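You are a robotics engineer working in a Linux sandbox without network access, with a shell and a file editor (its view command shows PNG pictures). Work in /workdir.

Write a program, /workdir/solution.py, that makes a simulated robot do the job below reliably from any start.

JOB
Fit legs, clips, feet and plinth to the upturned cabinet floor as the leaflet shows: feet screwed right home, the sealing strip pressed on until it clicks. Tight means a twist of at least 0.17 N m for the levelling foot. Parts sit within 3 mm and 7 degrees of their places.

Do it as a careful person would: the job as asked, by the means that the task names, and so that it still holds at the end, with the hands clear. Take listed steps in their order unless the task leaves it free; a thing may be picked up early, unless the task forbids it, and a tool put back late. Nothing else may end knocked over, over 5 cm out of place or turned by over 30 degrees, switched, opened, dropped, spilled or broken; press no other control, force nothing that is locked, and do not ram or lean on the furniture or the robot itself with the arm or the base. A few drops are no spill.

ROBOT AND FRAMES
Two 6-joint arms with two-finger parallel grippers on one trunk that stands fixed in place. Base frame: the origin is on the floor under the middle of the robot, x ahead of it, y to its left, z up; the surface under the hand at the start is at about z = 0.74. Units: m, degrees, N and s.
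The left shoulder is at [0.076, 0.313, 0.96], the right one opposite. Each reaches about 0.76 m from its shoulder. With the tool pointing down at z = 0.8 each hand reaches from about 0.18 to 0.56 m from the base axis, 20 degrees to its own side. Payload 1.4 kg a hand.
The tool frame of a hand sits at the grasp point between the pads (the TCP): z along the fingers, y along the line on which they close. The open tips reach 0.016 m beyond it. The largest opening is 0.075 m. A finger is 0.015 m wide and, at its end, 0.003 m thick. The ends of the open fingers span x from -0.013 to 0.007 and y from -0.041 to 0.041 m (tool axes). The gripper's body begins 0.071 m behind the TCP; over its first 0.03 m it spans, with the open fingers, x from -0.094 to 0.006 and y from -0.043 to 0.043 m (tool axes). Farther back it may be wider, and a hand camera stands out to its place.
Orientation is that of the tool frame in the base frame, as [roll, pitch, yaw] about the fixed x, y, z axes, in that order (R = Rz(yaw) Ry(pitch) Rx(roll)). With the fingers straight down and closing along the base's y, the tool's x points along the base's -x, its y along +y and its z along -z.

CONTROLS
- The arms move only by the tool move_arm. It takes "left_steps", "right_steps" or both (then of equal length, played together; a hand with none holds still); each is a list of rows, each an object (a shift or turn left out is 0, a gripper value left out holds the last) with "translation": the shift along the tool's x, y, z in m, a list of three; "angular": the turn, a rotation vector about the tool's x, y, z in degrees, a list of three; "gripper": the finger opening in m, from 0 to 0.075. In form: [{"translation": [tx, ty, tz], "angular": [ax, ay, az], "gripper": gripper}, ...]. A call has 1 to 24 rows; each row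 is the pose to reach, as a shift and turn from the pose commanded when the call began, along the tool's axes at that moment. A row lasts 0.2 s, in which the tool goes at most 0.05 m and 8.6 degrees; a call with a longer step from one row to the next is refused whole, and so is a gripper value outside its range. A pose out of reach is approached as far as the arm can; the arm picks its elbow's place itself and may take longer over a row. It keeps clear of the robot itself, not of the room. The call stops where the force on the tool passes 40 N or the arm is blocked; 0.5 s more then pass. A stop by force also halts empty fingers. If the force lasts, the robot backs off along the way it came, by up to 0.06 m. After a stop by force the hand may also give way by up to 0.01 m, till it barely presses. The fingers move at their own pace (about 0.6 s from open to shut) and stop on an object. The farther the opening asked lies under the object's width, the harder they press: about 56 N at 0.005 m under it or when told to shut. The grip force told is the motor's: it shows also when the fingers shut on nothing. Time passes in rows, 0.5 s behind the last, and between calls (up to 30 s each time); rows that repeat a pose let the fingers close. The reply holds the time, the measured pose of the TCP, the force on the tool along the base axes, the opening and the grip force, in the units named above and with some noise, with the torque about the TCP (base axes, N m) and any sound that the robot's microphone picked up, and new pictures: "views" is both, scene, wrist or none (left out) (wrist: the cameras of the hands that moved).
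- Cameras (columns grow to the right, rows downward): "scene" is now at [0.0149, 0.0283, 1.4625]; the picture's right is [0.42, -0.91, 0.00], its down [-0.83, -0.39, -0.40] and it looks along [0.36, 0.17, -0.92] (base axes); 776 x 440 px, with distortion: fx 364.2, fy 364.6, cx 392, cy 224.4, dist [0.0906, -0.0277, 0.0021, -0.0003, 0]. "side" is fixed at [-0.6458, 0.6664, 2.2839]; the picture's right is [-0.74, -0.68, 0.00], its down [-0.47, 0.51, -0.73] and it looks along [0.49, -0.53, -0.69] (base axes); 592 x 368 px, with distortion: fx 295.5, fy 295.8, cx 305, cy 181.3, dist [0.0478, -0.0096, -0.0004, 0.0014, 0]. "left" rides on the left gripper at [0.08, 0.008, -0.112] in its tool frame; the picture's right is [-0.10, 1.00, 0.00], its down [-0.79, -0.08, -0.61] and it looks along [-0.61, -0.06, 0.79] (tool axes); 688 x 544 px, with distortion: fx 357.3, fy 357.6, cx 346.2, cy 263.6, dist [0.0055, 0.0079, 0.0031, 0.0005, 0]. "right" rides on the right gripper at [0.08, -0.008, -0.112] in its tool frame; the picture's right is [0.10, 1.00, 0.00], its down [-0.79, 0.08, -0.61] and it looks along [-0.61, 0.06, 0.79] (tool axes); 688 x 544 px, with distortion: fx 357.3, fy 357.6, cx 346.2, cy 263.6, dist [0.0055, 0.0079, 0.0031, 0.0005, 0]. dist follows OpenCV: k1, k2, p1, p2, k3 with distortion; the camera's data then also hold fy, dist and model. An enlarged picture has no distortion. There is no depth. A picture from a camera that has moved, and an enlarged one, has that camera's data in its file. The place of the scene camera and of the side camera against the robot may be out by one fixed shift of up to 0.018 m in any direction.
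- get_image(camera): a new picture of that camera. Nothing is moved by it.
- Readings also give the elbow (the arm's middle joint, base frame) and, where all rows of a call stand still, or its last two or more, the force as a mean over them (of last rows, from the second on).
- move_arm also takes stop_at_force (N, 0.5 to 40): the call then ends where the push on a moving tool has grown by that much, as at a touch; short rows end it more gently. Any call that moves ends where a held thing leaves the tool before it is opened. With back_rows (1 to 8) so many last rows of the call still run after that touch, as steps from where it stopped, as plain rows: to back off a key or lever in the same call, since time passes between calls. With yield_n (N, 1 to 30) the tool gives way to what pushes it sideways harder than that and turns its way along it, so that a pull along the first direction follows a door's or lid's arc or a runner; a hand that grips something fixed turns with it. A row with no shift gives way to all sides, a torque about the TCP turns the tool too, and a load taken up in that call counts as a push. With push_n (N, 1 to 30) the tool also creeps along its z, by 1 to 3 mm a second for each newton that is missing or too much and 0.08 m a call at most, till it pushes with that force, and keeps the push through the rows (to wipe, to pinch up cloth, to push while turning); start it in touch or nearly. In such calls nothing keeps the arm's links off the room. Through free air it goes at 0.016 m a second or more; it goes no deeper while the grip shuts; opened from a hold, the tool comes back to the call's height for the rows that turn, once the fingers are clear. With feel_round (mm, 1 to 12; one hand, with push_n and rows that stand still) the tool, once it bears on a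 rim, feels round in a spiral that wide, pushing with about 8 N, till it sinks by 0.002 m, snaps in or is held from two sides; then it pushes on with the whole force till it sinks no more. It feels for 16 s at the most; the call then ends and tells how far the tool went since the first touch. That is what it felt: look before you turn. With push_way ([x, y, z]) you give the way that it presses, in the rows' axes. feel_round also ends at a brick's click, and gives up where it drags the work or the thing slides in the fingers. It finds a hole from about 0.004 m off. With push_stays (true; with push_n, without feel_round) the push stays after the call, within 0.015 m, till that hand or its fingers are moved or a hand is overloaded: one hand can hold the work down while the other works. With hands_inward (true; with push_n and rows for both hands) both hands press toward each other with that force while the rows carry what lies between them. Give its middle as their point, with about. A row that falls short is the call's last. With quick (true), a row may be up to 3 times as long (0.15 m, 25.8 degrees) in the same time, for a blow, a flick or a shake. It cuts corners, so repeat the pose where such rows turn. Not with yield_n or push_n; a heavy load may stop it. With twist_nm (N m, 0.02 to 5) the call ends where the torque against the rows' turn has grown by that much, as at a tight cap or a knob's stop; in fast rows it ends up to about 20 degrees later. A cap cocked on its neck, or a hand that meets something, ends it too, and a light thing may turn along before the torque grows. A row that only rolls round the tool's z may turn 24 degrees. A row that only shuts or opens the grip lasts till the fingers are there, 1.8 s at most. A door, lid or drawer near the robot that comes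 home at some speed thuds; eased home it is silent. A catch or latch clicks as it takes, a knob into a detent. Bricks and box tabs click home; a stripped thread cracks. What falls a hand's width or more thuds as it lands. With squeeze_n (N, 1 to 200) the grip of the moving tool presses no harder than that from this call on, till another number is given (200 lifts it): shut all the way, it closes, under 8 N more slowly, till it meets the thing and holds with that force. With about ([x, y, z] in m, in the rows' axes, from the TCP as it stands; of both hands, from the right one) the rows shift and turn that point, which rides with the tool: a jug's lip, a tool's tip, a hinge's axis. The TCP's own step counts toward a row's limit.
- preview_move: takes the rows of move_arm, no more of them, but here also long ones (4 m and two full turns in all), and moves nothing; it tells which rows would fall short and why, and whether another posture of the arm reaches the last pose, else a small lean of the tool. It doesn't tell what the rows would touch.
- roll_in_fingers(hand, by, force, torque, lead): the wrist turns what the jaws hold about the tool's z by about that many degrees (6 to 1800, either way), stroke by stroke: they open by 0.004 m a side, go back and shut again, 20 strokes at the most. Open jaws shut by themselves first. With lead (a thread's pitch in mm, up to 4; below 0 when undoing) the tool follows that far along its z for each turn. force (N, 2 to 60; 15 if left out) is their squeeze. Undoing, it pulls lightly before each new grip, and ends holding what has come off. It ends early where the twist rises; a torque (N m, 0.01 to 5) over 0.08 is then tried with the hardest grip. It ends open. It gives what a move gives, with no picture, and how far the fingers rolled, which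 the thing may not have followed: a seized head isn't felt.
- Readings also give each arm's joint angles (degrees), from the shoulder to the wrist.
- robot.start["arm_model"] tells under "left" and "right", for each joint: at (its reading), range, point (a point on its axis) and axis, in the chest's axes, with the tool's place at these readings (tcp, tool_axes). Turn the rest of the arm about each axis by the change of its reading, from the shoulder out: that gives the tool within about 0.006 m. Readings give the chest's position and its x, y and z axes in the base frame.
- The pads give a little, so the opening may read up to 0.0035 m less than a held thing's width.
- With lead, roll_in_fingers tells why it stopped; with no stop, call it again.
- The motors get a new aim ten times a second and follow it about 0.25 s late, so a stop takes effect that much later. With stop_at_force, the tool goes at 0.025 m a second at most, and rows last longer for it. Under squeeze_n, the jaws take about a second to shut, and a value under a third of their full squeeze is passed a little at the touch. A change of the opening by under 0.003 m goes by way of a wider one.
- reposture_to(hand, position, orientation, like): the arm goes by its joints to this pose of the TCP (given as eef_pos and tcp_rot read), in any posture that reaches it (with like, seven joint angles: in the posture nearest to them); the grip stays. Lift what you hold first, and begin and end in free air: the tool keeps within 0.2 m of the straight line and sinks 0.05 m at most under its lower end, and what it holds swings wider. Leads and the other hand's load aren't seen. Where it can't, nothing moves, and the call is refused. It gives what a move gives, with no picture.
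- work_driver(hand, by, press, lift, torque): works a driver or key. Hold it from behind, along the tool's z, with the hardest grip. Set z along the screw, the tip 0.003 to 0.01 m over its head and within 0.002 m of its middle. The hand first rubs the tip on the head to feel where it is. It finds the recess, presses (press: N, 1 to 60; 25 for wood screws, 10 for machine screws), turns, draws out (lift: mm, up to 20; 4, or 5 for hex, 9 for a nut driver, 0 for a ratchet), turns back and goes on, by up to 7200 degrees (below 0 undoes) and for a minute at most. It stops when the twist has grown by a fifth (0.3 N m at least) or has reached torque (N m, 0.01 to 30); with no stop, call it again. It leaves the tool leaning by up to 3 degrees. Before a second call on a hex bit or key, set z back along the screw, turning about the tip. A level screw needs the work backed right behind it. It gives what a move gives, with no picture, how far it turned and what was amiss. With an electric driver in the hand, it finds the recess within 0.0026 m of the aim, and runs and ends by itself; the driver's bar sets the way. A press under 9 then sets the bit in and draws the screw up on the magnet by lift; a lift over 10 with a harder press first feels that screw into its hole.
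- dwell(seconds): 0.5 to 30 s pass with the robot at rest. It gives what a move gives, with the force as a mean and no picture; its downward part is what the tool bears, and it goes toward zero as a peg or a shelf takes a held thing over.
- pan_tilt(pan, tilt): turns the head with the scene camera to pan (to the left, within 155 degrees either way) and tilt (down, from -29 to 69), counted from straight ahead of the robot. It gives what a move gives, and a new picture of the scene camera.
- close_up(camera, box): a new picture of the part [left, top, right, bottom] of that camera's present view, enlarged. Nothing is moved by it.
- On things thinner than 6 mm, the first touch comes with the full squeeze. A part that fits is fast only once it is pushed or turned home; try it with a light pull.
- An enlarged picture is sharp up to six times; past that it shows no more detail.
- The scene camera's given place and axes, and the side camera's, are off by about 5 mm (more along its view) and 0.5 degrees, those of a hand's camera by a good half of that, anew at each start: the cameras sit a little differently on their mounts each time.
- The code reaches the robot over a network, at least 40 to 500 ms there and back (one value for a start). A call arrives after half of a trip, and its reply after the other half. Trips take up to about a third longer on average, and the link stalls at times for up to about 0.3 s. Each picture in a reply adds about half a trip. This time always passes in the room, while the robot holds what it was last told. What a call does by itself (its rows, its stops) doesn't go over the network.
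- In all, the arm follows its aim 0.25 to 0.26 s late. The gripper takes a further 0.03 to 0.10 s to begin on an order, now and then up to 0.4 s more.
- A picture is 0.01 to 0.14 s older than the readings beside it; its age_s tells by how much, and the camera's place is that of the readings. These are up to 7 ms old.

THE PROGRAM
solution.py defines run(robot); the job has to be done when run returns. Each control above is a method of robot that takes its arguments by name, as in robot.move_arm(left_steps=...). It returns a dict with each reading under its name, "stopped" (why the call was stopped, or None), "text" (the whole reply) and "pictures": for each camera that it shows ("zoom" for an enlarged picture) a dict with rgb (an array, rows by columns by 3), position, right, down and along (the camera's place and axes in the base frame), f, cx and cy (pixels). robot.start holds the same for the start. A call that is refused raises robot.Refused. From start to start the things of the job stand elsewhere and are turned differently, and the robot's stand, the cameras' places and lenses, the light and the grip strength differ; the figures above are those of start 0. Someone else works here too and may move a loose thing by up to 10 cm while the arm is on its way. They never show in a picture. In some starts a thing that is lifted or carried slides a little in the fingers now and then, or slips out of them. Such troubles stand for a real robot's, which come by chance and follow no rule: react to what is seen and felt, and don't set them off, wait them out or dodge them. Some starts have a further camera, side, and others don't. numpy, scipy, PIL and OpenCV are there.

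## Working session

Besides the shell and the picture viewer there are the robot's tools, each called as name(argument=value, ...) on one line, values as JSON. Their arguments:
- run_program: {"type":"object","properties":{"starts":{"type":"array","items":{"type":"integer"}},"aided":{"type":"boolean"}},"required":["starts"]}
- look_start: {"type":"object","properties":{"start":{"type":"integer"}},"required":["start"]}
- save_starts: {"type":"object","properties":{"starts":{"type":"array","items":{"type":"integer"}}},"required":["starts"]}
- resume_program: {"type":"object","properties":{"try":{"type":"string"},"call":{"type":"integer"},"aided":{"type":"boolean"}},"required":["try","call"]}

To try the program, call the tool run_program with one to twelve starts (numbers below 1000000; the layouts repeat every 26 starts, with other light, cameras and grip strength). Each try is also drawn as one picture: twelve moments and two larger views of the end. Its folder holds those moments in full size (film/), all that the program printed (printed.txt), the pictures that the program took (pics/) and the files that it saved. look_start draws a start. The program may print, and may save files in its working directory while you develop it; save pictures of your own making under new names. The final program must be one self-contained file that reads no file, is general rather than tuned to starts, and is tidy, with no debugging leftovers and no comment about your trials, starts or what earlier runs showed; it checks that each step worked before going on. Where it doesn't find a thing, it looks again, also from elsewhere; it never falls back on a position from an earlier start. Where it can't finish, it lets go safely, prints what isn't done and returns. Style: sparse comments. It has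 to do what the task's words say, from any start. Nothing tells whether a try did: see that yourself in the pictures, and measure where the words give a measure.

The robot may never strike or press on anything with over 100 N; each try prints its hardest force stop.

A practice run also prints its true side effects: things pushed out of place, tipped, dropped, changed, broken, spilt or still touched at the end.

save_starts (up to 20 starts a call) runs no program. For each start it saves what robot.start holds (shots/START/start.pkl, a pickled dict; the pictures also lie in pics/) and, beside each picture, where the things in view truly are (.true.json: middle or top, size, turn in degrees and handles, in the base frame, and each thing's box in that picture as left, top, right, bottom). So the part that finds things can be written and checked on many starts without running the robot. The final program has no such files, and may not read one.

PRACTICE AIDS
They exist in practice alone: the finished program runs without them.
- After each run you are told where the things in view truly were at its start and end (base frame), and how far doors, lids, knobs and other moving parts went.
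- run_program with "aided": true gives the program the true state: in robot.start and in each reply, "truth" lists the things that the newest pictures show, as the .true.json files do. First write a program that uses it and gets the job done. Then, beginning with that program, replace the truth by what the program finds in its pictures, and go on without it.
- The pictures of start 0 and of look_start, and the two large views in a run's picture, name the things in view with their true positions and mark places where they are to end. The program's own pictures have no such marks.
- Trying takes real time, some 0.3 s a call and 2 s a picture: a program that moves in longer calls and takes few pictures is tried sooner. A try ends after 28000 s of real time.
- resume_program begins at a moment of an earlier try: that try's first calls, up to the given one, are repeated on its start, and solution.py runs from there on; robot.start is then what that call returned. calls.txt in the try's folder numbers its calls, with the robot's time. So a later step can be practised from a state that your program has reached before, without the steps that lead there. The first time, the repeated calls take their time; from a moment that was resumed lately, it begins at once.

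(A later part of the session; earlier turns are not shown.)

run_program(starts=[1066,1068,1072,1073,1075,1077,1078,1084,1085,1088,1090,1091])

```text
start 1066: the program ran to its end; ended at 1822 s after 740 calls; force stops 0; side effects: none; picture: runs/030_start1066/film.png
truly, at the start (base frame, m): cabinet floor middle [0.352, 0.266, 0.759], turned -88.0 degrees; cabinet leg middle [0.529, 0.561, 0.787], turned 120.0 degrees; plinth clip middle [0.212, 0.585, 0.762], turned -68.0 degrees; cabinet leg middle [0.469, 0.013, 0.799], turned -153.0 degrees; plinth clip middle [0.197, 0.08, 0.758], turned 91.0 degrees; cabinet leg middle [0.407, 0.442, 0.76], turned 108.0 degrees; cabinet leg middle [0.285, 0.043, 0.8], turned 146.0 degrees; plinth middle [0.32, 0.663, 0.802], turned -179.0 degrees; levelling foot middle [0.324, 0.725, 0.755], turned 2.0 degrees; levelling foot middle [0.355, -0.203, 0.755], turned 159.0 degrees; levelling foot middle [0.36, 0.6, 0.767], turned -4.0 degrees; levelling foot middle [0.203, 0.0, 0.767], turned 112.0 degrees; sealing strip middle [0.308, -0.14, 0.759], turned 1.0 degrees; parts board middle [0.307, -0.055, 0.755], turned -89.0 degrees; parts board middle [0.321, 0.581, 0.756], turned -89.0 degrees
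truly, at the end (base frame, m): cabinet floor middle [0.351, 0.266, 0.759], turned -88.0 degrees; cabinet leg middle [0.435, 0.163, 0.808], turned 92.0 degrees; plinth clip middle [0.263, 0.367, 0.792], turned -89.0 degrees; cabinet leg middle [0.268, 0.368, 0.808], turned -179.0 degrees; plinth clip middle [0.269, 0.158, 0.792], turned -89.0 degrees; cabinet leg middle [0.275, 0.158, 0.808], turned 1.0 degrees; cabinet leg middle [0.428, 0.373, 0.808], turned -90.0 degrees; plinth middle [0.235, 0.262, 0.808], turned -89.0 degrees; levelling foot middle [0.428, 0.373, 0.856], turned -88.0 degrees; levelling foot middle [0.435, 0.163, 0.856], turned -157.0 degrees; levelling foot middle [0.268, 0.368, 0.856], turned 161.0 degrees; levelling foot middle [0.275, 0.158, 0.856], turned 161.0 degrees; sealing strip middle [0.229, 0.262, 0.856], turned -89.0 degrees; parts board middle [0.321, 0.581, 0.756], turned -89.0 degrees
Trouble: the fingers did not shut on the clip as they should
Trouble: the left arm stopped: out of reach
Trouble: the fingers did not shut on the clip as they should
All parts are fitted.

start 1068: the program ran to its end; ended at 1535 s after 753 calls; force stops 0; side effects: none; picture: runs/030_start1068/film.png
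truly, at the start (base frame, m): cabinet floor middle [0.395, 0.26, 0.759], turned -90.0 degrees; cabinet leg middle [0.431, 0.436, 0.76], turned -89.0 degrees; plinth clip middle [0.223, 0.555, 0.762], turned -100.0 degrees; cabinet leg middle [0.442, -0.023, 0.768], turned -95.0 degrees; plinth clip middle [0.211, 0.084, 0.759], turned -26.0 degrees; cabinet leg middle [0.334, 0.608, 0.799], turned -151.0 degrees; cabinet leg middle [0.332, 0.068, 0.799], turned -153.0 degrees; plinth middle [0.415, 0.786, 0.754], turned 163.0 degrees; levelling foot middle [0.456, 0.596, 0.767], turned 142.0 degrees; levelling foot middle [0.284, -0.078, 0.767], turned 103.0 degrees; levelling foot middle [0.262, 0.621, 0.767], turned 85.0 degrees; levelling foot middle [0.461, -0.194, 0.761], turned -81.0 degrees; sealing strip middle [0.375, -0.135, 0.759], turned 0.0 degrees; parts board middle [0.375, -0.05, 0.755], turned -90.0 degrees; parts board middle [0.377, 0.583, 0.756], turned -96.0 degrees
truly, at the end (base frame, m): cabinet floor middle [0.395, 0.26, 0.759], turned -90.0 degrees; cabinet leg middle [0.475, 0.155, 0.808], turned -1.0 degrees; plinth clip middle [0.309, 0.156, 0.792], turned -91.0 degrees; cabinet leg middle [0.315, 0.155, 0.808], turned -1.0 degrees; plinth clip middle [0.309, 0.366, 0.792], turned -91.0 degrees; cabinet leg middle [0.475, 0.365, 0.808], turned 179.0 degrees; cabinet leg middle [0.315, 0.365, 0.808], turned 179.0 degrees; plinth middle [0.278, 0.261, 0.808], turned -90.0 degrees; levelling foot middle [0.475, 0.365, 0.856], turned 91.0 degrees; levelling foot middle [0.315, 0.155, 0.856], turned 131.0 degrees; levelling foot middle [0.315, 0.365, 0.856], turned -19.0 degrees; levelling foot middle [0.475, 0.155, 0.856], turned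 41.0 degrees; sealing strip middle [0.272, 0.261, 0.856], turned -90.0 degrees; parts board middle [0.377, 0.583, 0.756], turned -96.0 degrees
Trouble: the leg does not go in
All parts are fitted.

start 1072: the program ran to its end; ended at 1391 s after 723 calls; force stops 0; side effects: none; picture: runs/030_start1072/film.png
truly, at the start (base frame, m): cabinet floor middle [0.447, 0.241, 0.759], turned -89.0 degrees; cabinet leg middle [0.602, 0.477, 0.787], turned 179.0 degrees; plinth clip middle [0.304, 0.522, 0.762], turned -48.0 degrees; cabinet leg middle [0.503, -0.033, 0.8], turned -107.0 degrees; plinth clip middle [0.289, -0.086, 0.762], turned -174.0 degrees; cabinet leg middle [0.396, 0.447, 0.799], turned 44.0 degrees; cabinet leg middle [0.442, -0.005, 0.801], turned -87.0 degrees; plinth middle [0.47, 0.746, 0.754], turned 173.0 degrees; levelling foot middle [0.519, 0.582, 0.767], turned 120.0 degrees; levelling foot middle [0.405, -0.071, 0.767], turned -2.0 degrees; levelling foot middle [0.398, 0.536, 0.767], turned -128.0 degrees; levelling foot middle [0.377, 0.021, 0.767], turned 21.0 degrees; sealing strip middle [0.413, -0.209, 0.759], turned -175.0 degrees; parts board middle [0.427, -0.091, 0.755], turned -87.0 degrees; parts board middle [0.426, 0.542, 0.756], turned -91.0 degrees
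truly, at the end (base frame, m): cabinet floor middle [0.447, 0.241, 0.759], turned -89.0 degrees; cabinet leg middle [0.369, 0.134, 0.808], turned -89.0 degrees; plinth clip middle [0.359, 0.344, 0.792], turned -90.0 degrees; cabinet leg middle [0.528, 0.137, 0.808], turned -90.0 degrees; plinth clip middle [0.363, 0.135, 0.792], turned -89.0 degrees; cabinet leg middle [0.365, 0.344, 0.808], turned 0.0 degrees; cabinet leg middle [0.525, 0.347, 0.808], turned -90.0 degrees; plinth middle [0.329, 0.24, 0.808], turned -89.0 degrees; levelling foot middle [0.525, 0.347, 0.856], turned 97.0 degrees; levelling foot middle [0.528, 0.137, 0.856], turned 47.0 degrees; levelling foot middle [0.365, 0.344, 0.856], turned -141.0 degrees; levelling foot middle [0.369, 0.134, 0.856], turned 36.0 degrees; sealing strip middle [0.323, 0.239, 0.856], turned 91.0 degrees; parts board middle [0.426, 0.542, 0.756], turned -91.0 degrees
All parts are fitted.

start 1073: the program ran to its end; ended at 1672 s after 783 calls; force stops 0; side effects: none; picture: runs/030_start1073/film.png
truly, at the start (base frame, m): cabinet floor middle [0.346, 0.151, 0.759], turned -88.0 degrees; cabinet leg middle [0.433, 0.431, 0.768], turned 12.0 degrees; plinth clip middle [0.211, 0.364, 0.762], turned 131.0 degrees; cabinet leg middle [0.447, -0.127, 0.799], turned 162.0 degrees; plinth clip middle [0.28, -0.195, 0.762], turned -40.0 degrees; cabinet leg middle [0.283, 0.347, 0.799], turned 97.0 degrees; cabinet leg middle [0.308, -0.064, 0.799], turned 1.0 degrees; plinth middle [0.325, 0.552, 0.802], turned 180.0 degrees; levelling foot middle [0.563, 0.422, 0.755], turned 133.0 degrees; levelling foot middle [0.521, -0.121, 0.755], turned -76.0 degrees; levelling foot middle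 [0.316, 0.457, 0.767], turned -94.0 degrees; levelling foot middle [0.389, -0.311, 0.761], turned 75.0 degrees; sealing strip middle [0.343, -0.255, 0.759], turned 2.0 degrees; parts board middle [0.34, -0.17, 0.755], turned -88.0 degrees; parts board middle [0.325, 0.47, 0.756], turned -90.0 degrees
truly, at the end (base frame, m): cabinet floor middle [0.346, 0.151, 0.759], turned -88.0 degrees; cabinet leg middle [0.43, 0.05, 0.808], turned 91.0 degrees; plinth clip middle [0.264, 0.043, 0.792], turned -88.0 degrees; cabinet leg middle [0.27, 0.043, 0.808], turned -178.0 degrees; plinth clip middle [0.256, 0.253, 0.792], turned -88.0 degrees; cabinet leg middle [0.422, 0.259, 0.808], turned 2.0 degrees; cabinet leg middle [0.262, 0.253, 0.808], turned 92.0 degrees; plinth middle [0.229, 0.145, 0.808], turned -88.0 degrees; levelling foot middle [0.262, 0.253, 0.856], turned -5.0 degrees; levelling foot middle [0.43, 0.05, 0.856], turned -62.0 degrees; levelling foot middle [0.422, 0.259, 0.856], turned -94.0 degrees; levelling foot middle [0.27, 0.043, 0.856], turned -157.0 degrees; sealing strip middle [0.223, 0.145, 0.856], turned 92.0 degrees; parts board middle [0.325, 0.47, 0.756], turned -90.0 degrees
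Trouble: no way to take up the foot
All parts are fitted.

start 1075: the program ran to its end; ended at 1473 s after 727 calls; force stops 0; side effects: none; picture: runs/030_start1075/film.png
truly, at the start (base frame, m): cabinet floor middle [0.405, 0.213, 0.759], turned 88.0 degrees; cabinet leg middle [0.477, 0.525, 0.799], turned -34.0 degrees; plinth clip middle [0.312, 0.433, 0.762], turned -85.0 degrees; cabinet leg middle [0.487, -0.06, 0.768], turned 56.0 degrees; plinth clip middle [0.362, -0.045, 0.762], turned -93.0 degrees; cabinet leg middle [0.392, 0.408, 0.799], turned -46.0 degrees; cabinet leg middle [0.408, 0.054, 0.77], turned -168.0 degrees; plinth middle [0.425, 0.602, 0.802], turned 180.0 degrees; levelling foot middle [0.391, 0.514, 0.767], turned -59.0 degrees; levelling foot middle [0.634, -0.12, 0.755], turned 0.0 degrees; levelling foot middle [0.385, 0.684, 0.755], turned -166.0 degrees; levelling foot middle [0.425, -0.247, 0.755], turned 68.0 degrees; sealing strip middle [0.443, -0.189, 0.759], turned 2.0 degrees; parts board middle [0.44, -0.104, 0.755], turned -88.0 degrees; parts board middle [0.425, 0.52, 0.756], turned -90.0 degrees
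truly, at the end (base frame, m): cabinet floor middle [0.405, 0.213, 0.759], turned 88.0 degrees; cabinet leg middle [0.329, 0.321, 0.808], turned -94.0 degrees; plinth clip middle [0.494, 0.314, 0.792], turned 87.0 degrees; cabinet leg middle [0.321, 0.111, 0.808], turned -3.0 degrees; plinth clip middle [0.485, 0.104, 0.792], turned 87.0 degrees; cabinet leg middle [0.489, 0.315, 0.808], turned -93.0 degrees; cabinet leg middle [0.48, 0.105, 0.808], turned 177.0 degrees; plinth middle [0.52, 0.207, 0.808], turned 87.0 degrees; levelling foot middle [0.329, 0.321, 0.856], turned -70.0 degrees; levelling foot middle [0.48, 0.105, 0.856], turned 46.0 degrees; levelling foot middle [0.489, 0.315, 0.856], turned 155.0 degrees; levelling foot middle [0.321, 0.111, 0.856], turned 31.0 degrees; sealing strip middle [0.526, 0.207, 0.856], turned -92.0 degrees; parts board middle [0.425, 0.52, 0.756], turned -90.0 degrees
Trouble: no foot is to be seen
All parts are fitted.

start 1077: the program ran to its end; ended at 1585 s after 826 calls; force stops 0; side effects: none; picture: runs/030_start1077/film.png
truly, at the start (base frame, m): cabinet floor middle [0.545, 0.21, 0.759], turned -90.0 degrees; cabinet leg middle [0.636, 0.447, 0.801], turned -87.0 degrees; plinth clip middle [0.341, 0.436, 0.757], turned -2.0 degrees; cabinet leg middle [0.579, -0.074, 0.799], turned -100.0 degrees; plinth clip middle [0.388, -0.119, 0.762], turned 55.0 degrees; cabinet leg middle [0.457, 0.399, 0.799], turned 108.0 degrees; cabinet leg middle [0.457, -0.043, 0.799], turned -87.0 degrees; plinth middle [0.512, 0.608, 0.802], turned -177.0 degrees; levelling foot middle [0.551, 0.67, 0.755], turned -159.0 degrees; levelling foot middle [0.321, 0.018, 0.761], turned -41.0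 degrees; levelling foot middle [0.403, 0.533, 0.767], turned -160.0 degrees; levelling foot middle [0.584, -0.245, 0.755], turned -167.0 degrees; sealing strip middle [0.52, -0.186, 0.759], turned 7.0 degrees; parts board middle [0.51, -0.102, 0.755], turned -83.0 degrees; parts board middle [0.517, 0.526, 0.756], turned -87.0 degrees
truly, at the end (base frame, m): cabinet floor middle [0.546, 0.21, 0.759], turned -90.0 degrees; cabinet leg middle [0.626, 0.315, 0.808], turned -92.0 degrees; plinth clip middle [0.459, 0.316, 0.792], turned -90.0 degrees; cabinet leg middle [0.626, 0.105, 0.808], turned -92.0 degrees; plinth clip middle [0.459, 0.106, 0.792], turned -91.0 degrees; cabinet leg middle [0.465, 0.316, 0.808], turned 90.0 degrees; cabinet leg middle [0.465, 0.106, 0.808], turned -91.0 degrees; plinth middle [0.428, 0.21, 0.808], turned -90.0 degrees; levelling foot middle [0.626, 0.105, 0.856], turned -177.0 degrees; levelling foot middle [0.626, 0.315, 0.856], turned -179.0 degrees; levelling foot middle [0.465, 0.316, 0.856], turned 10.0 degrees; levelling foot middle [0.465, 0.106, 0.856], turned -138.0 degrees; sealing strip middle [0.422, 0.21, 0.856], turned -90.0 degrees
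All parts are fitted.

start 1078: the program ran to its end; ended at 1567 s after 810 calls; force stops 0; side effects: none; picture: runs/030_start1078/film.png
truly, at the start (base frame, m): cabinet floor middle [0.47, 0.104, 0.759], turned -90.0 degrees; cabinet leg middle [0.587, 0.304, 0.799], turned -36.0 degrees; plinth clip middle [0.319, 0.416, 0.762], turned 129.0 degrees; cabinet leg middle [0.444, -0.156, 0.8], turned -12.0 degrees; plinth clip middle [0.224, -0.217, 0.756], turned 146.0 degrees; cabinet leg middle [0.445, 0.335, 0.801], turned -90.0 degrees; cabinet leg middle [0.369, -0.109, 0.799], turned 66.0 degrees; plinth middle [0.425, 0.502, 0.802], turned 180.0 degrees; levelling foot middle [0.393, 0.565, 0.755], turned 14.0 degrees; levelling foot middle [0.455, -0.342, 0.755], turned 74.0 degrees; levelling foot middle [0.464, 0.449, 0.767], turned -87.0 degrees; levelling foot middle [0.353, -0.235, 0.767], turned 170.0 degrees; sealing strip middle [0.414, -0.286, 0.759], turned 4.0 degrees; parts board middle [0.407, -0.201, 0.755], turned -86.0 degrees; parts board middle [0.425, 0.42, 0.756], turned -90.0 degrees
truly, at the end (base frame, m): cabinet floor middle [0.47, 0.104, 0.759], turned -90.0 degrees; cabinet leg middle [0.551, 0.208, 0.808], turned -91.0 degrees; plinth clip middle [0.384, 0.209, 0.792], turned -90.0 degrees; cabinet leg middle [0.389, -0.001, 0.808], turned 89.0 degrees; plinth clip middle [0.383, -0.001, 0.792], turned -91.0 degrees; cabinet leg middle [0.39, 0.209, 0.808], turned -90.0 degrees; cabinet leg middle [0.549, -0.002, 0.808], turned -92.0 degrees; plinth middle [0.352, 0.105, 0.808], turned -90.0 degrees; levelling foot middle [0.551, 0.208, 0.856], turned -92.0 degrees; levelling foot middle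 [0.389, -0.001, 0.856], turned -161.0 degrees; levelling foot middle [0.39, 0.209, 0.856], turned -140.0 degrees; levelling foot middle [0.549, -0.002, 0.856], turned 122.0 degrees; sealing strip middle [0.346, 0.105, 0.856], turned 90.0 degrees; parts board middle [0.425, 0.42, 0.756], turned -90.0 degrees
Trouble: the plinth is not where it was
All parts are fitted.

start 1084: the program ran to its end; ended at 2029 s after 933 calls; force stops 0; side effects: none; picture: runs/030_start1084/film.png
truly, at the start (base frame, m): cabinet floor middle [0.502, 0.232, 0.759], turned -92.0 degrees; cabinet leg middle [0.595, 0.49, 0.801], turned -84.0 degrees; plinth clip middle [0.307, 0.436, 0.758], turned 102.0 degrees; cabinet leg middle [0.517, -0.06, 0.768], turned -96.0 degrees; plinth clip middle [0.395, -0.035, 0.762], turned -58.0 degrees; cabinet leg middle [0.439, 0.469, 0.799], turned -100.0 degrees; cabinet leg middle [0.458, -0.126, 0.768], turned 62.0 degrees; plinth middle [0.383, 0.697, 0.801], turned -85.0 degrees; levelling foot middle [0.619, 0.564, 0.767], turned 145.0 degrees; levelling foot middle [0.498, -0.163, 0.767], turned -120.0 degrees; levelling foot middle [0.493, 0.563, 0.767], turned -84.0 degrees; levelling foot middle [0.667, -0.058, 0.755], turned 76.0 degrees; sealing strip middle [0.532, -0.272, 0.747], turned -172.0 degrees; parts board middle [0.472, -0.107, 0.755], turned -87.0 degrees; parts board middle [0.473, 0.564, 0.756], turned -84.0 degrees
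truly, at the end (base frame, m): cabinet floor middle [0.502, 0.232, 0.759], turned -92.0 degrees; cabinet leg middle [0.586, 0.334, 0.808], turned -93.0 degrees; plinth clip middle [0.42, 0.341, 0.792], turned -92.0 degrees; cabinet leg middle [0.418, 0.13, 0.808], turned 178.0 degrees; plinth clip middle [0.412, 0.131, 0.792], turned -92.0 degrees; cabinet leg middle [0.426, 0.34, 0.808], turned -92.0 degrees; cabinet leg middle [0.578, 0.124, 0.808], turned -4.0 degrees; plinth middle [0.384, 0.238, 0.808], turned -92.0 degrees; levelling foot middle [0.586, 0.334, 0.856], turned 179.0 degrees; levelling foot middle [0.418, 0.13, 0.856], turned -89.0 degrees; levelling foot middle [0.426, 0.34, 0.856], turned -129.0 degrees; levelling foot middle [0.578, 0.124, 0.856], turned 113.0 degrees; sealing strip middle [0.379, 0.238, 0.856], turned -92.0 degrees; parts board middle [0.473, 0.564, 0.756], turned -84.0 degrees
Trouble: the leg does not go in
Trouble: the leg does not go in
All parts are fitted.

start 1085: the program ran to its end; ended at 1423 s after 785 calls; force stops 0; side effects: none; picture: runs/030_start1085/film.png
truly, at the start (base frame, m): cabinet floor middle [0.506, 0.168, 0.759], turned -88.0 degrees; cabinet leg middle [0.673, 0.45, 0.787], turned 27.0 degrees; plinth clip middle [0.364, 0.51, 0.762], turned 96.0 degrees; cabinet leg middle [0.63, -0.032, 0.799], turned -59.0 degrees; plinth clip middle [0.397, -0.058, 0.762], turned 104.0 degrees; cabinet leg middle [0.434, 0.486, 0.799], turned 155.0 degrees; cabinet leg middle [0.555, 0.003, 0.77], turned 3.0 degrees; plinth middle [0.5, 0.637, 0.79], turned 0.0 degrees; levelling foot middle [0.56, 0.512, 0.767], turned 160.0 degrees; levelling foot middle [0.535, -0.134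, 0.767], turned 2.0 degrees; levelling foot middle [0.284, 0.327, 0.755], turned -102.0 degrees; levelling foot middle [0.355, -0.141, 0.767], turned -158.0 degrees; sealing strip middle [0.484, -0.215, 0.759], turned -175.0 degrees; parts board middle [0.475, -0.15, 0.755], turned -90.0 degrees; parts board middle [0.447, 0.469, 0.756], turned -92.0 degrees
truly, at the end (base frame, m): cabinet floor middle [0.506, 0.169, 0.759], turned -88.0 degrees; cabinet leg middle [0.583, 0.276, 0.808], turned 1.0 degrees; plinth clip middle [0.417, 0.271, 0.792], turned -89.0 degrees; cabinet leg middle [0.59, 0.066, 0.808], turned -90.0 degrees; plinth clip middle [0.424, 0.062, 0.792], turned -89.0 degrees; cabinet leg middle [0.423, 0.271, 0.808], turned 92.0 degrees; cabinet leg middle [0.429, 0.061, 0.808], turned -179.0 degrees; plinth middle [0.39, 0.166, 0.808], turned -88.0 degrees; levelling foot middle [0.583, 0.276, 0.856], turned 123.0 degrees; levelling foot middle [0.59, 0.066, 0.856], turned 17.0 degrees; levelling foot middle [0.423, 0.271, 0.856], turned 150.0 degrees; levelling foot middle [0.429, 0.061, 0.856], turned 18.0 degrees; sealing strip middle [0.384, 0.166, 0.856], turned -88.0 degrees; parts board middle [0.447, 0.469, 0.756], turned -92.0 degrees
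All parts are fitted.

start 1088: the program ran to its end; ended at 1624 s after 795 calls; force stops 0; side effects: none; picture: runs/030_start1088/film.png
truly, at the start (base frame, m): cabinet floor middle [0.475, 0.194, 0.759], turned 171.0 degrees; cabinet leg middle [0.617, 0.43, 0.799], turned 142.0 degrees; plinth clip middle [0.314, 0.403, 0.762], turned -1.0 degrees; cabinet leg middle [0.59, -0.065, 0.801], turned -90.0 degrees; plinth clip middle [0.38, -0.106, 0.762], turned 0.0 degrees; cabinet leg middle [0.455, 0.533, 0.799], turned -127.0 degrees; cabinet leg middle [0.495, -0.065, 0.801], turned -90.0 degrees; plinth middle [0.455, 0.588, 0.802], turned 179.0 degrees; levelling foot middle [0.522, 0.423, 0.767], turned 143.0 degrees; levelling foot middle [0.294, -0.015, 0.761], turned 49.0 degrees; levelling foot middle [0.495, 0.655, 0.755], turned -134.0 degrees; levelling foot middle [0.676, -0.104, 0.755], turned 119.0 degrees; sealing strip middle [0.4, -0.25, 0.759], turned -149.0 degrees; parts board middle [0.475, -0.15, 0.755], turned -90.0 degrees; parts board middle [0.454, 0.506, 0.756], turned -91.0 degrees
truly, at the end (base frame, m): cabinet floor middle [0.475, 0.194, 0.759], turned 171.0 degrees; cabinet leg middle [0.591, 0.257, 0.808], turned 169.0 degrees; plinth clip middle [0.384, 0.294, 0.792], turned 171.0 degrees; cabinet leg middle [0.567, 0.099, 0.808], turned -99.0 degrees; plinth clip middle [0.592, 0.263, 0.792], turned 170.0 degrees; cabinet leg middle [0.383, 0.289, 0.808], turned -99.0 degrees; cabinet leg middle [0.359, 0.131, 0.808], turned 79.0 degrees; plinth middle [0.493, 0.309, 0.808], turned 172.0 degrees; levelling foot middle [0.383, 0.289, 0.856], turned 157.0 degrees; levelling foot middle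 [0.591, 0.257, 0.856], turned 161.0 degrees; levelling foot middle [0.567, 0.099, 0.856], turned -143.0 degrees; levelling foot middle [0.359, 0.131, 0.856], turned 155.0 degrees; sealing strip middle [0.494, 0.314, 0.856], turned -8.0 degrees; parts board middle [0.454, 0.506, 0.756], turned -91.0 degrees
Trouble: the foot is not where it was
All parts are fitted.

start 1090: the program ran to its end; ended at 1369 s after 650 calls; force stops 0; side effects: none; picture: runs/030_start1090/film.png
truly, at the start (base frame, m): cabinet floor middle [0.345, 0.26, 0.759], turned -90.0 degrees; cabinet leg middle [0.398, 0.417, 0.772], turned 87.0 degrees; plinth clip middle [0.202, 0.581, 0.762], turned -17.0 degrees; cabinet leg middle [0.392, 0.067, 0.799], turned -60.0 degrees; plinth clip middle [0.185, 0.016, 0.762], turned 15.0 degrees; cabinet leg middle [0.25, 0.47, 0.768], turned -64.0 degrees; cabinet leg middle [0.285, 0.003, 0.799], turned 145.0 degrees; plinth middle [0.325, 0.652, 0.802], turned 180.0 degrees; levelling foot middle [0.52, 0.59, 0.755], turned 129.0 degrees; levelling foot middle [0.477, 0.016, 0.767], turned -165.0 degrees; levelling foot middle [0.325, 0.744, 0.755], turned -150.0 degrees; levelling foot middle [0.295, -0.213, 0.755], turned -70.0 degrees; sealing strip middle [0.261, -0.124, 0.759], turned -176.0 degrees; parts board middle [0.315, -0.054, 0.755], turned -90.0 degrees; parts board middle [0.325, 0.57, 0.756], turned -90.0 degrees; leaflet middle [0.613, 0.305, 0.873], turned -92.0 degrees
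truly, at the end (base frame, m): cabinet floor middle [0.345, 0.26, 0.759], turned -90.0 degrees; cabinet leg middle [0.425, 0.155, 0.808], turned -1.0 degrees; plinth clip middle [0.26, 0.365, 0.792], turned -91.0 degrees; cabinet leg middle [0.425, 0.365, 0.808], turned -1.0 degrees; plinth clip middle [0.258, 0.156, 0.792], turned -91.0 degrees; cabinet leg middle [0.264, 0.155, 0.808], turned -1.0 degrees; cabinet leg middle [0.265, 0.365, 0.808], turned 179.0 degrees; plinth middle [0.228, 0.26, 0.808], turned -91.0 degrees; levelling foot middle [0.264, 0.155, 0.856], turned 45.0 degrees; levelling foot middle [0.425, 0.365, 0.856], turned -140.0 degrees; levelling foot middle [0.265, 0.365, 0.856], turned -46.0 degrees; levelling foot middle [0.425, 0.155, 0.856], turned -43.0 degrees; sealing strip middle [0.222, 0.26, 0.856], turned -91.0 degrees; parts board middle [0.325, 0.57, 0.756], turned -90.0 degrees
All parts are fitted.

start 1091: the program ran to its end; ended at 1970 s after 1008 calls; force stops 0; side effects: none; picture: runs/030_start1091/film.png
truly, at the start (base frame, m): cabinet floor middle [0.509, 0.255, 0.759], turned -92.0 degrees; cabinet leg middle [0.66, 0.41, 0.765], turned -163.0 degrees; plinth clip middle [0.337, 0.495, 0.762], turned 16.0 degrees; cabinet leg middle [0.578, 0.038, 0.801], turned -91.0 degrees; plinth clip middle [0.267, 0.044, 0.75], turned 90.0 degrees; cabinet leg middle [0.4, 0.426, 0.759], turned -77.0 degrees; cabinet leg middle [0.391, 0.013, 0.799], turned -104.0 degrees; plinth middle [0.491, 0.774, 0.754], turned 1.0 degrees; levelling foot middle [0.626, 0.546, 0.767], turned -85.0 degrees; levelling foot middle [0.625, -0.097, 0.767], turned -42.0 degrees; levelling foot middle [0.362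, 0.608, 0.767], turned -3.0 degrees; levelling foot middle [0.523, -0.207, 0.755], turned -32.0 degrees; sealing strip middle [0.415, -0.112, 0.759], turned 176.0 degrees; parts board middle [0.462, -0.045, 0.755], turned -91.0 degrees; parts board middle [0.485, 0.574, 0.756], turned -89.0 degrees
truly, at the end (base frame, m): cabinet floor middle [0.51, 0.255, 0.759], turned -92.0 degrees; cabinet leg middle [0.586, 0.147, 0.808], turned -3.0 degrees; plinth clip middle [0.428, 0.363, 0.792], turned -92.0 degrees; cabinet leg middle [0.426, 0.153, 0.808], turned -92.0 degrees; plinth clip middle [0.42, 0.154, 0.792], turned -92.0 degrees; cabinet leg middle [0.593, 0.357, 0.808], turned -4.0 degrees; cabinet leg middle [0.434, 0.363, 0.808], turned -92.0 degrees; plinth middle [0.392, 0.259, 0.808], turned -92.0 degrees; levelling foot middle [0.593, 0.357, 0.856], turned -75.0 degrees; levelling foot middle [0.586, 0.147, 0.856], turned -124.0 degrees; levelling foot middle [0.434, 0.363, 0.856], turned -52.0 degrees; levelling foot middle [0.426, 0.153, 0.856], turned -51.0 degrees; sealing strip middle [0.386, 0.26, 0.856], turned 88.0 degrees
Trouble: the right arm stopped: out of reach
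Trouble: the leg does not go in
Trouble: the foot is not right home
All parts are fitted.
```

```bash
cd /workdir && cat tools/endchk.py && python3 tools/endchk.py <<'EOF'
1066|435 163 268 368 275 158 428 373|263 367 269 158|235 262|229 262
1068|475 155 315 155 475 365 315 365|309 156 309 366|278 261|272 261
1072|369 134 528 137 365 344 525 347|359 344 363 135|329 240|323 239
1073|430 50 270 43 422 259 262 253|264 43 256 253|229 145|223 145
1075|329 321 321 111 489 315 480 105|494 314 485 104|520 207|526 207
1077|626 315 626 105 465 316 465 106|459 316 459 106|428 210|422 210
1078|551 208 389 -1 390 209 549 -2|384 209 383 -1|352 105|346 105
1084|586 334 418 130 426 340 578 124|420 341 412 131|384 238|379 238
1085|583 276 590 66 423 271 429 61|417 271 424 62|390 166|384 166
1088|591 257 567 99 383 289 359 131|384 294 592 263|493 309|494 314
1090|425 155 425 365 264 155 265 365|260 365 258 156|228 260|222 260
1091|586 147 426 153 593 357 434 363|428 363 420 154|392 259|386 260
EOF
for s in 1066 1068 1072 1073 1075 1077 1078 1084 1085 1088 1090 1091; do echo == $s; cat runs/030_start$s/printed.txt | tail -8; done
```

```text
# lines: start | legs x y ×4 | clips x y ×2 | plinth x y | strip x y   (mm, base frame)
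import sys,numpy as np
for line in sys.stdin:
    if not line.strip(): continue
    name,*parts=line.split('|'); legs,clips,pl,st=[np.array(p.split(),float).reshape(-1,2) for p in parts]
    c=legs.mean(0); order=np.argsort(np.linalg.norm(legs-pl,axis=1)); front,back=legs[order[:2]],legs[order[2:]]
    ey=(back.mean(0)-front.mean(0)); ey/=np.linalg.norm(ey); ex=np.array([ey[1],-ey[0]])
    q=(legs-c)@np.array([ex,ey]).T; want=np.sign(q)*[105,80]
    a=np.arctan2((want[:,0]*q[:,1]-want[:,1]*q[:,0]).sum(),(want*q).sum()); R=np.array([[np.cos(a),-np.sin(a)],[np.sin(a),np.cos(a)]])
    f=lambda p:(p-c)@np.array([ex,ey]).T@R
    dl=np.linalg.norm(f(legs)-want,axis=1).max(); qc=f(clips); dc=np.linalg.norm(qc-np.c_[np.sign(qc[:,0])*105,[-85.65]*2],axis=1).max()
    dp,ds=f(pl)[0]-[0,-116.35],f(st)[0]-[0,-122.2]
    print(name,'leg %.1f clip %.1f plinth %.1f %s strip %.1f %s'%(dl,dc,np.linalg.norm(dp),dp.round(1),np.linalg.norm(ds),ds.round(1)))
1066 leg 0.2 clip 0.8 plinth 0.4 [-0.3 -0.2] strip 0.6 [-0.5 -0.3]
1068 leg 0.0 clip 1.1 plinth 1.2 [-1.  -0.7] strip 1.3 [-1.  -0.8]
1072 leg 0.6 clip 1.0 plinth 2.1 [-1.6 -1.4] strip 1.7 [-0.7 -1.6]
1073 leg 0.5 clip 0.5 plinth 1.9 [ 1.7 -0.8] strip 1.7 [ 1.4 -1. ]
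1075 leg 0.6 clip 1.4 plinth 1.7 [-1.5  1. ] strip 1.5 [-1.2  0.8]
1077 leg 0.8 clip 1.1 plinth 1.4 [ 0.8 -1.1] strip 1.5 [ 0.8 -1.3]
1078 leg 0.5 clip 0.8 plinth 1.6 [-0.7 -1.4] strip 1.7 [-0.7 -1.6]
1084 leg 0.1 clip 0.9 plinth 2.4 [-1.5 -1.8] strip 1.6 [-1.3 -0.9]
1085 leg 0.5 clip 1.1 plinth 1.1 [-1.1  0.1] strip 1.3 [-1.3 -0.1]
1088 leg 0.3 clip 0.6 plinth 0.4 [-0.4 -0. ] strip 0.9 [-0.6  0.7]
1090 leg 0.6 clip 1.3 plinth 0.4 [ 0.2 -0.4] strip 0.6 [ 0.2 -0.5]
1091 leg 0.5 clip 0.9 plinth 1.5 [ 0.3 -1.5] strip 1.7 [-0.5 -1.6]
== 1066
Trouble: the fingers did not shut on the clip as they should
Trouble: the left arm stopped: out of reach
Trouble: the fingers did not shut on the clip as they should
All parts are fitted.
== 1068
Trouble: the leg does not go in
All parts are fitted.
== 1072
All parts are fitted.
== 1073
Trouble: no way to take up the foot
All parts are fitted.
== 1075
Trouble: no foot is to be seen
All parts are fitted.
== 1077
All parts are fitted.
== 1078
Trouble: the plinth is not where it was
All parts are fitted.
== 1084
Trouble: the leg does not go in
Trouble: the leg does not go in
All parts are fitted.
== 1085
All parts are fitted.
== 1088
Trouble: the foot is not where it was
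All parts are fitted.
== 1090
All parts are fitted.
== 1091
Trouble: the right arm stopped: out of reach
Trouble: the leg does not go in
Trouble: the foot is not right home
All parts are fitted.
```

View /workdir/runs/030_start1091/film.png

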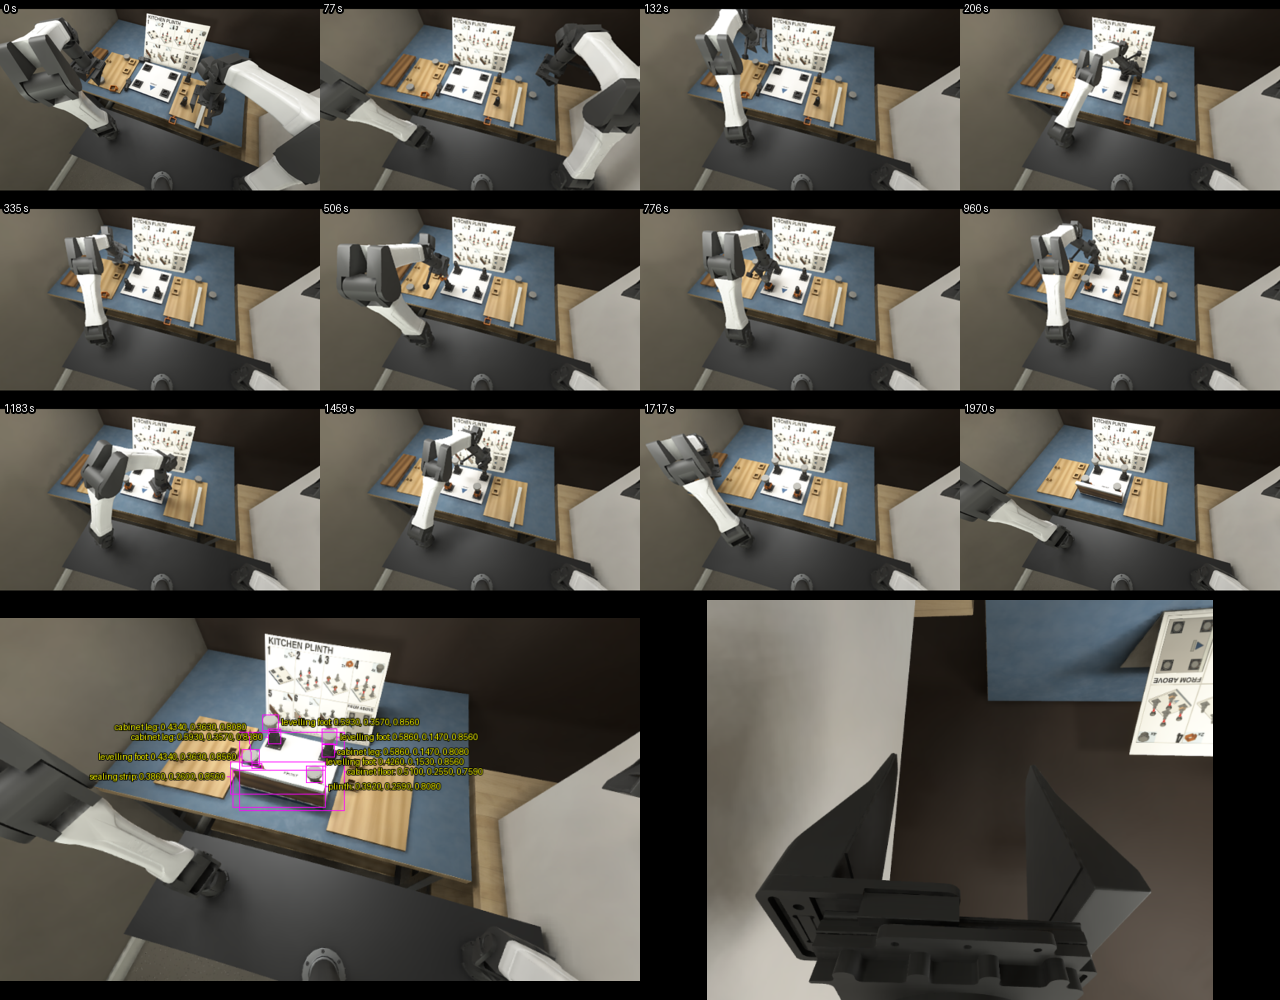

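```bash
cd /workdir && ls runs/030_start1091 && head -5 runs/030_start1091/calls.txt | cut -c1-300 && grep -c . runs/030_start1091/calls.txt && grep -n "roll_in\|twist" runs/030_start1091/calls.txt | cut -c1-260 | tail -40; echo; grep -n "#" solution.py | cut -c1-200
```

```text
calls.txt
film
film.png
pics
printed.txt
solution.py
1 0.9 s reposture_to
2 3.9 s move_arm
3 4.8 s reposture_to
4 7.6 s move_arm
5 8.8 s pan_tilt
1008

23:# ---------------------------------------------------------------- geometry
119:# ---------------------------------------------------------------- shapes
287:# ---------------------------------------------------------------- fitting shapes to pictures
289:# For each material, lit and shaded: log brightness, warmth and hue against white, then their spreads.
444:            # A held part may lie in the hand's deep shade, and show against anything in the room.
590:# ---------------------------------------------------------------- the things (sizes in mm)
711:# ---------------------------------------------------------------- the arms
724:# What an arm's readings may be out by: the lean and place of its base, each joint's zero, its give
725:# under weight and its play, the camera's seat, and a remainder that changes as the arm moves.
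1037:# ---------------------------------------------------------------- grasps and paths
1155:# Where else a part can be pinched: a box of spots, the hand's turns and roll, the width, whether a square's, the skew.
1342:# ---------------------------------------------------------------- finding things
1438:        # A black part beside the wood takes on its tint.
1650:# ---------------------------------------------------------------- the table and the things on it
1996:# ---------------------------------------------------------------- choosing what to do
2198:            # Pushed off its middle, a plinth that lies askew swings round until it lies along the table's edge.
2226:# ---------------------------------------------------------------- the job
2240:        # The plinth's brackets have to come in under the feet.
2440:            # Where it cannot be stood up, it is let go low over the table with the hand pointing down.
2591:            # Pushed onto the floor it would slide aside, so it is let go just above it.
```

```bash
cd /workdir && grep -n '"""' solution.py | cut -c1-190 | head -220
```

```text
1:"""Fits the legs, clips, feet, plinth and sealing strip to the upturned cabinet floor.
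5:"""
79:    """Turn and shift from pose A to pose B, in A's axes."""
89:    """Distance (m) and angle (degrees) between two poses."""
107:    """Information matrix for spreads in degrees and mm, one or three of each."""
113:    """Covariance, in the axes of pose T, of a turn and a shift with these spreads along the outer axes."""
126:    """Convex solids, given in mm, and the edges by which they are found in pictures."""
206:        """Points and directions of the edges, with the contours seen from the eye."""
216:    """A pose that rides on its parent; a fit pulls it toward its prior by its weight."""
244:    """The solids of some bodies as they stand now, for rays and distances."""
258:        """Distance, solid and face normal where each unit ray first hits."""
275:        """A lower bound of each point's distance from the solids, capped at limit."""
314:    """The log likelihood of each material at each pixel of a white-balanced picture."""
330:    """An undistorted picture taken by the camera whose pose is the given frame."""
379:    """Inverse depth and material of the bodies at every stride-th pixel of a box of the view."""
404:    """How well a change of tone seen across an edge bears out the expected one, from 0 to 1."""
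412:    """The edge points of a body that a view should show, and the change of tone across each."""
454:        """Finds the picture's edge near each point, within radius pixels."""
482:        """How each point moves across its edge with the free frames."""
507:    """Moves the free frames till the targets' edges lie on those of the pictures."""
532:    """The share of the clear edge points that the pictures bear out, and their number."""
546:    """Tells how well one picture's clear edge points bear out each of many steps of a frame."""
574:    """Moves a body, or the camera, to the pose within this spread that the pictures bear out best."""
740:    """The tool's pose, and the axis and a point of each joint, for one or many sets of joint angles."""
757:    """Joint angles for one or many tool poses, and how many degrees they keep from their limits."""
778:    """Turn and shift at point p for each joint, in the base's axes."""
796:    """A step did not go as it should."""
800:    """The robot ended a move early."""
804:    """One arm. Poses are true ones: its pictures teach it what its readings are out by."""
859:        """Joint readings for many true poses, and their room, leaving out the small errors."""
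865:        """Points along the arm from the elbow to the wrist, with the tool at T."""
870:        """Four corners of the motor that stands out from the wrist, then the wrist's underside, at these joint readings."""
883:        """How the camera's pose, in its own axes, goes with the errors."""
906:        """Takes the camera's fitted pose into the errors."""
918:        """Moves through the joint aims, at a share of the full pace."""
958:        """Makes the robot's commanded pose a known one again. Needs free air."""
971:        """Joint aims for these joint goals, led by what the joints' friction holds back."""
992:        """Trims the wrist by its sag under a long part, and the big joints by the miss of a point. Returns the miss."""
1001:        """Creeps through poses in free air, so that the joints keep their way while it trims. Returns the last miss."""
1008:        """Holds the pose while a point of the tool pushes with this force on what stops it."""
1017:        """Works a point of the tool to its place in free air."""
1030:        """Leaves the place where it worked by the way noted for that."""
1040:    """Points on the hand: place (mm), the finger they ride on, how far open, and the room they need (mm)."""
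1065:    """The probe's points in the tool's frame, for fingers that sweep between two widths."""
1072:    """Points along the edges of a shape, and across it."""
1083:    """Ways to hold a part: the tool's pose in the part's frame, the width between the pads, and a cost.
1084:    The hand, so far open, may start askew of that pose; the part then turns to it as the fingers shut."""
1102:        """The room between the open fingers and the part; 0 where the hand, open or shut, would be in its way."""
1110:    """Grasps from rows of: a spot between the pads, the hand's turn and tilt, the TCP's depth short of it, width, cost."""
1149:    """Which usual grasp each one becomes when the part is turned to where it looks the same."""
1168:    """Many more grasps, for a part that is hard to get at: those from above whose fingertips are free."""
1187:    """The height of all that stands on the table, also widened by each of several margins."""
1221:        """The least level room round each set of points beyond what they need; below 0 where they touch."""
1226:        """The least room that each set of points keeps from the walls and the robot itself."""
1231:    """The direction in which the open hand leaves a grasp: upward between the pads' planes, or backward."""
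1238:    """How awkward each tool pose is for the arm; infinite where it is out of reach or touches something."""
1259:    """Joint goals that lead to the goal clear of the terrain, and how deep the best way still cuts in."""
1314:    """The tool poses from which the hand's camera sees the most worth of these points, each with its score."""
1348:    """One sharp view made of enlarged parts of a picture."""
1370:    """The tones of a picture, laid out as seen from above on the plane at this height."""
1377:    """The pose on the table at which a flat shape, painted by its materials, is most like the plan view."""
1397:    """The spread of a thing that lies flat on the table."""
1426:    """A view at half size, with how well each material suits each pixel and what is known to be there."""
1453:        """From -1 to 1: whether this material suits each pixel better than what is known to be there."""
1466:        """The evidence for a body, and the area where it would stand out from what is behind it (square metres)."""
1476:        """Unexplained patches of a shape's material: their area and their middle pixel."""
1487:        """Poses of a shape, so turned, that has come down along these pixels' rays onto the terrain."""
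1500:        """For each way of resting, the bodies whose outlines best cover the evidence near a pixel."""
1533:    """The spread of turns about a body's middle and of shifts, along the base's axes."""
1539:    """How far a body would still drop or topple; it may be a little beside where it is thought to be."""
1550:    """How usual it is for a body to lie as it does, as merit for each picture."""
1567:    """Moves a long body along itself where its ends clearly show elsewhere."""
1586:    """How much of the pictures a body explains (square metres), and how well, from 0 to 2."""
1600:    """Fits guessed bodies to the pictures. Returns the best one, and how well they bear it out."""
1631:    """Finds up to count more bodies of a shape; spots where the fingers met nothing are doubted."""
1656:    """What is known of the table and the things on it, and the looking that keeps it true."""
1690:        """The obstacles; for an arm that is about to move, the other arm is one of them."""
1731:        """The view, and the arms in it, fixed as they stand now."""
1738:        """Takes a picture with a hand's camera, and corrects the arm and the floor's place by it."""
1783:        """A sharp view of the work area from the head."""
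1796:        """Looks from the head, finds the floor and the boards, and returns the picture's study."""
1834:        """Looks at the worthiest of these points with a hand's camera, from high enough for all that may stand there."""
1842:        """Finds where everything is: from the head, and with the hands' cameras as long as parts are missing."""
1875:        """False where a picture should show a part and does not."""
1882:        """A sharp view of a part and the floor from the head, set by the floor."""
1900:        """Fits a part to fresh views, from where it is and from within a spread of that. Returns how well that went."""
1917:        """How many clear edge points of a part the hand's camera would see with the tool at T."""
1924:        """Measures how the part lies in the hand. False where the pictures do not show it there."""
1956:        """Finds a loose part again in a new close picture, together with the earlier ones if it has not moved."""
1980:        """Looks at a loose part from one side or several, until its pose is sure. Returns the pictures' studies."""
2009:    """Poses of a part, turned at random, in the free air before the robot."""
2017:    """Weighs the ways to take a part up and bring it to a slot: straight, by setting it down, or from hand to hand."""
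2023:        """The costs of any array of tool poses; those like a pose that gave trouble are dearer."""
2037:        """For each arm and usual grasp, the cost of fitting a part that is held so."""
2045:        """Poses in which a part, so turned, can be set down on a free, flat spot, and what it costs to go on from there."""
2067:        """The cost of handing a part over, its pose for that, and the grasp of the hand that takes it."""
2099:        """How squarely the head sees the brackets of a plinth in these poses, from -1 to 1."""
2103:        """A tool pose in which the head sees the brackets of the plinth in the hand."""
2112:        """The shifts that get a part free, the last one first; a long one has to come out from under the robot's shelf."""
2121:        """What it costs to get the fingers round a part; for the arm that is near, turning the hand counts too."""
2130:        """For each arm the best odd grasps, with the cost of taking them. More are drawn while they are few."""
2143:        """The cost, the arm and the grasp of the best way to take a part up."""
2170:        """For a plinth that lies on its brackets: the arm, its way to get one fingertip under an edge, and the grasp."""
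2191:        """The arm that can push a lying plinth away from the board, its pose beside the edge, and the push."""
2211:        """The arm that can turn a foot farthest in one stroke, its grasp at the start, and the stroke's angle."""
2236:    """A part's place on the floor. It is lowered there through the stages (mm); a foot or strip is then made fast."""
2295:        """Does the next step in the leaflet's order."""
2311:        """Takes up the handiest of these parts, or else a part that is in its way."""
2460:        """Turns the plinth's brackets to the head, since only they tell its upper edge from its lower one."""
2467:        """Lets the part go where it is, and lifts the hand."""
2519:        """Brings the part over its slot, looks twice, lowers it and lets go."""
2552:        """Where the plinth stands within the play of its clips; the strip clicks only right on it."""
2560:        """Lowers the part stage by stage; where it stands on a rim, it tries again a little to the side."""
2584:        """Lets a part go in its slot. The plinth, with or without its strip, is first brought to the middle of its play."""
2600:        """Looks whether a part sits in its slot. One that is only off its middle stays loose, to be set in again."""
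2616:        """Turns a foot in strokes, the last bit in small steps, until the twist shows that it is tight."""
2667:        """Presses the strip with shut fingers, in the middle and then toward its ends, until it clicks."""
2696:        """Brings the hands back into free air after a trouble."""
2714:        """Sets down whatever a hand still holds, and takes the hands away."""
```

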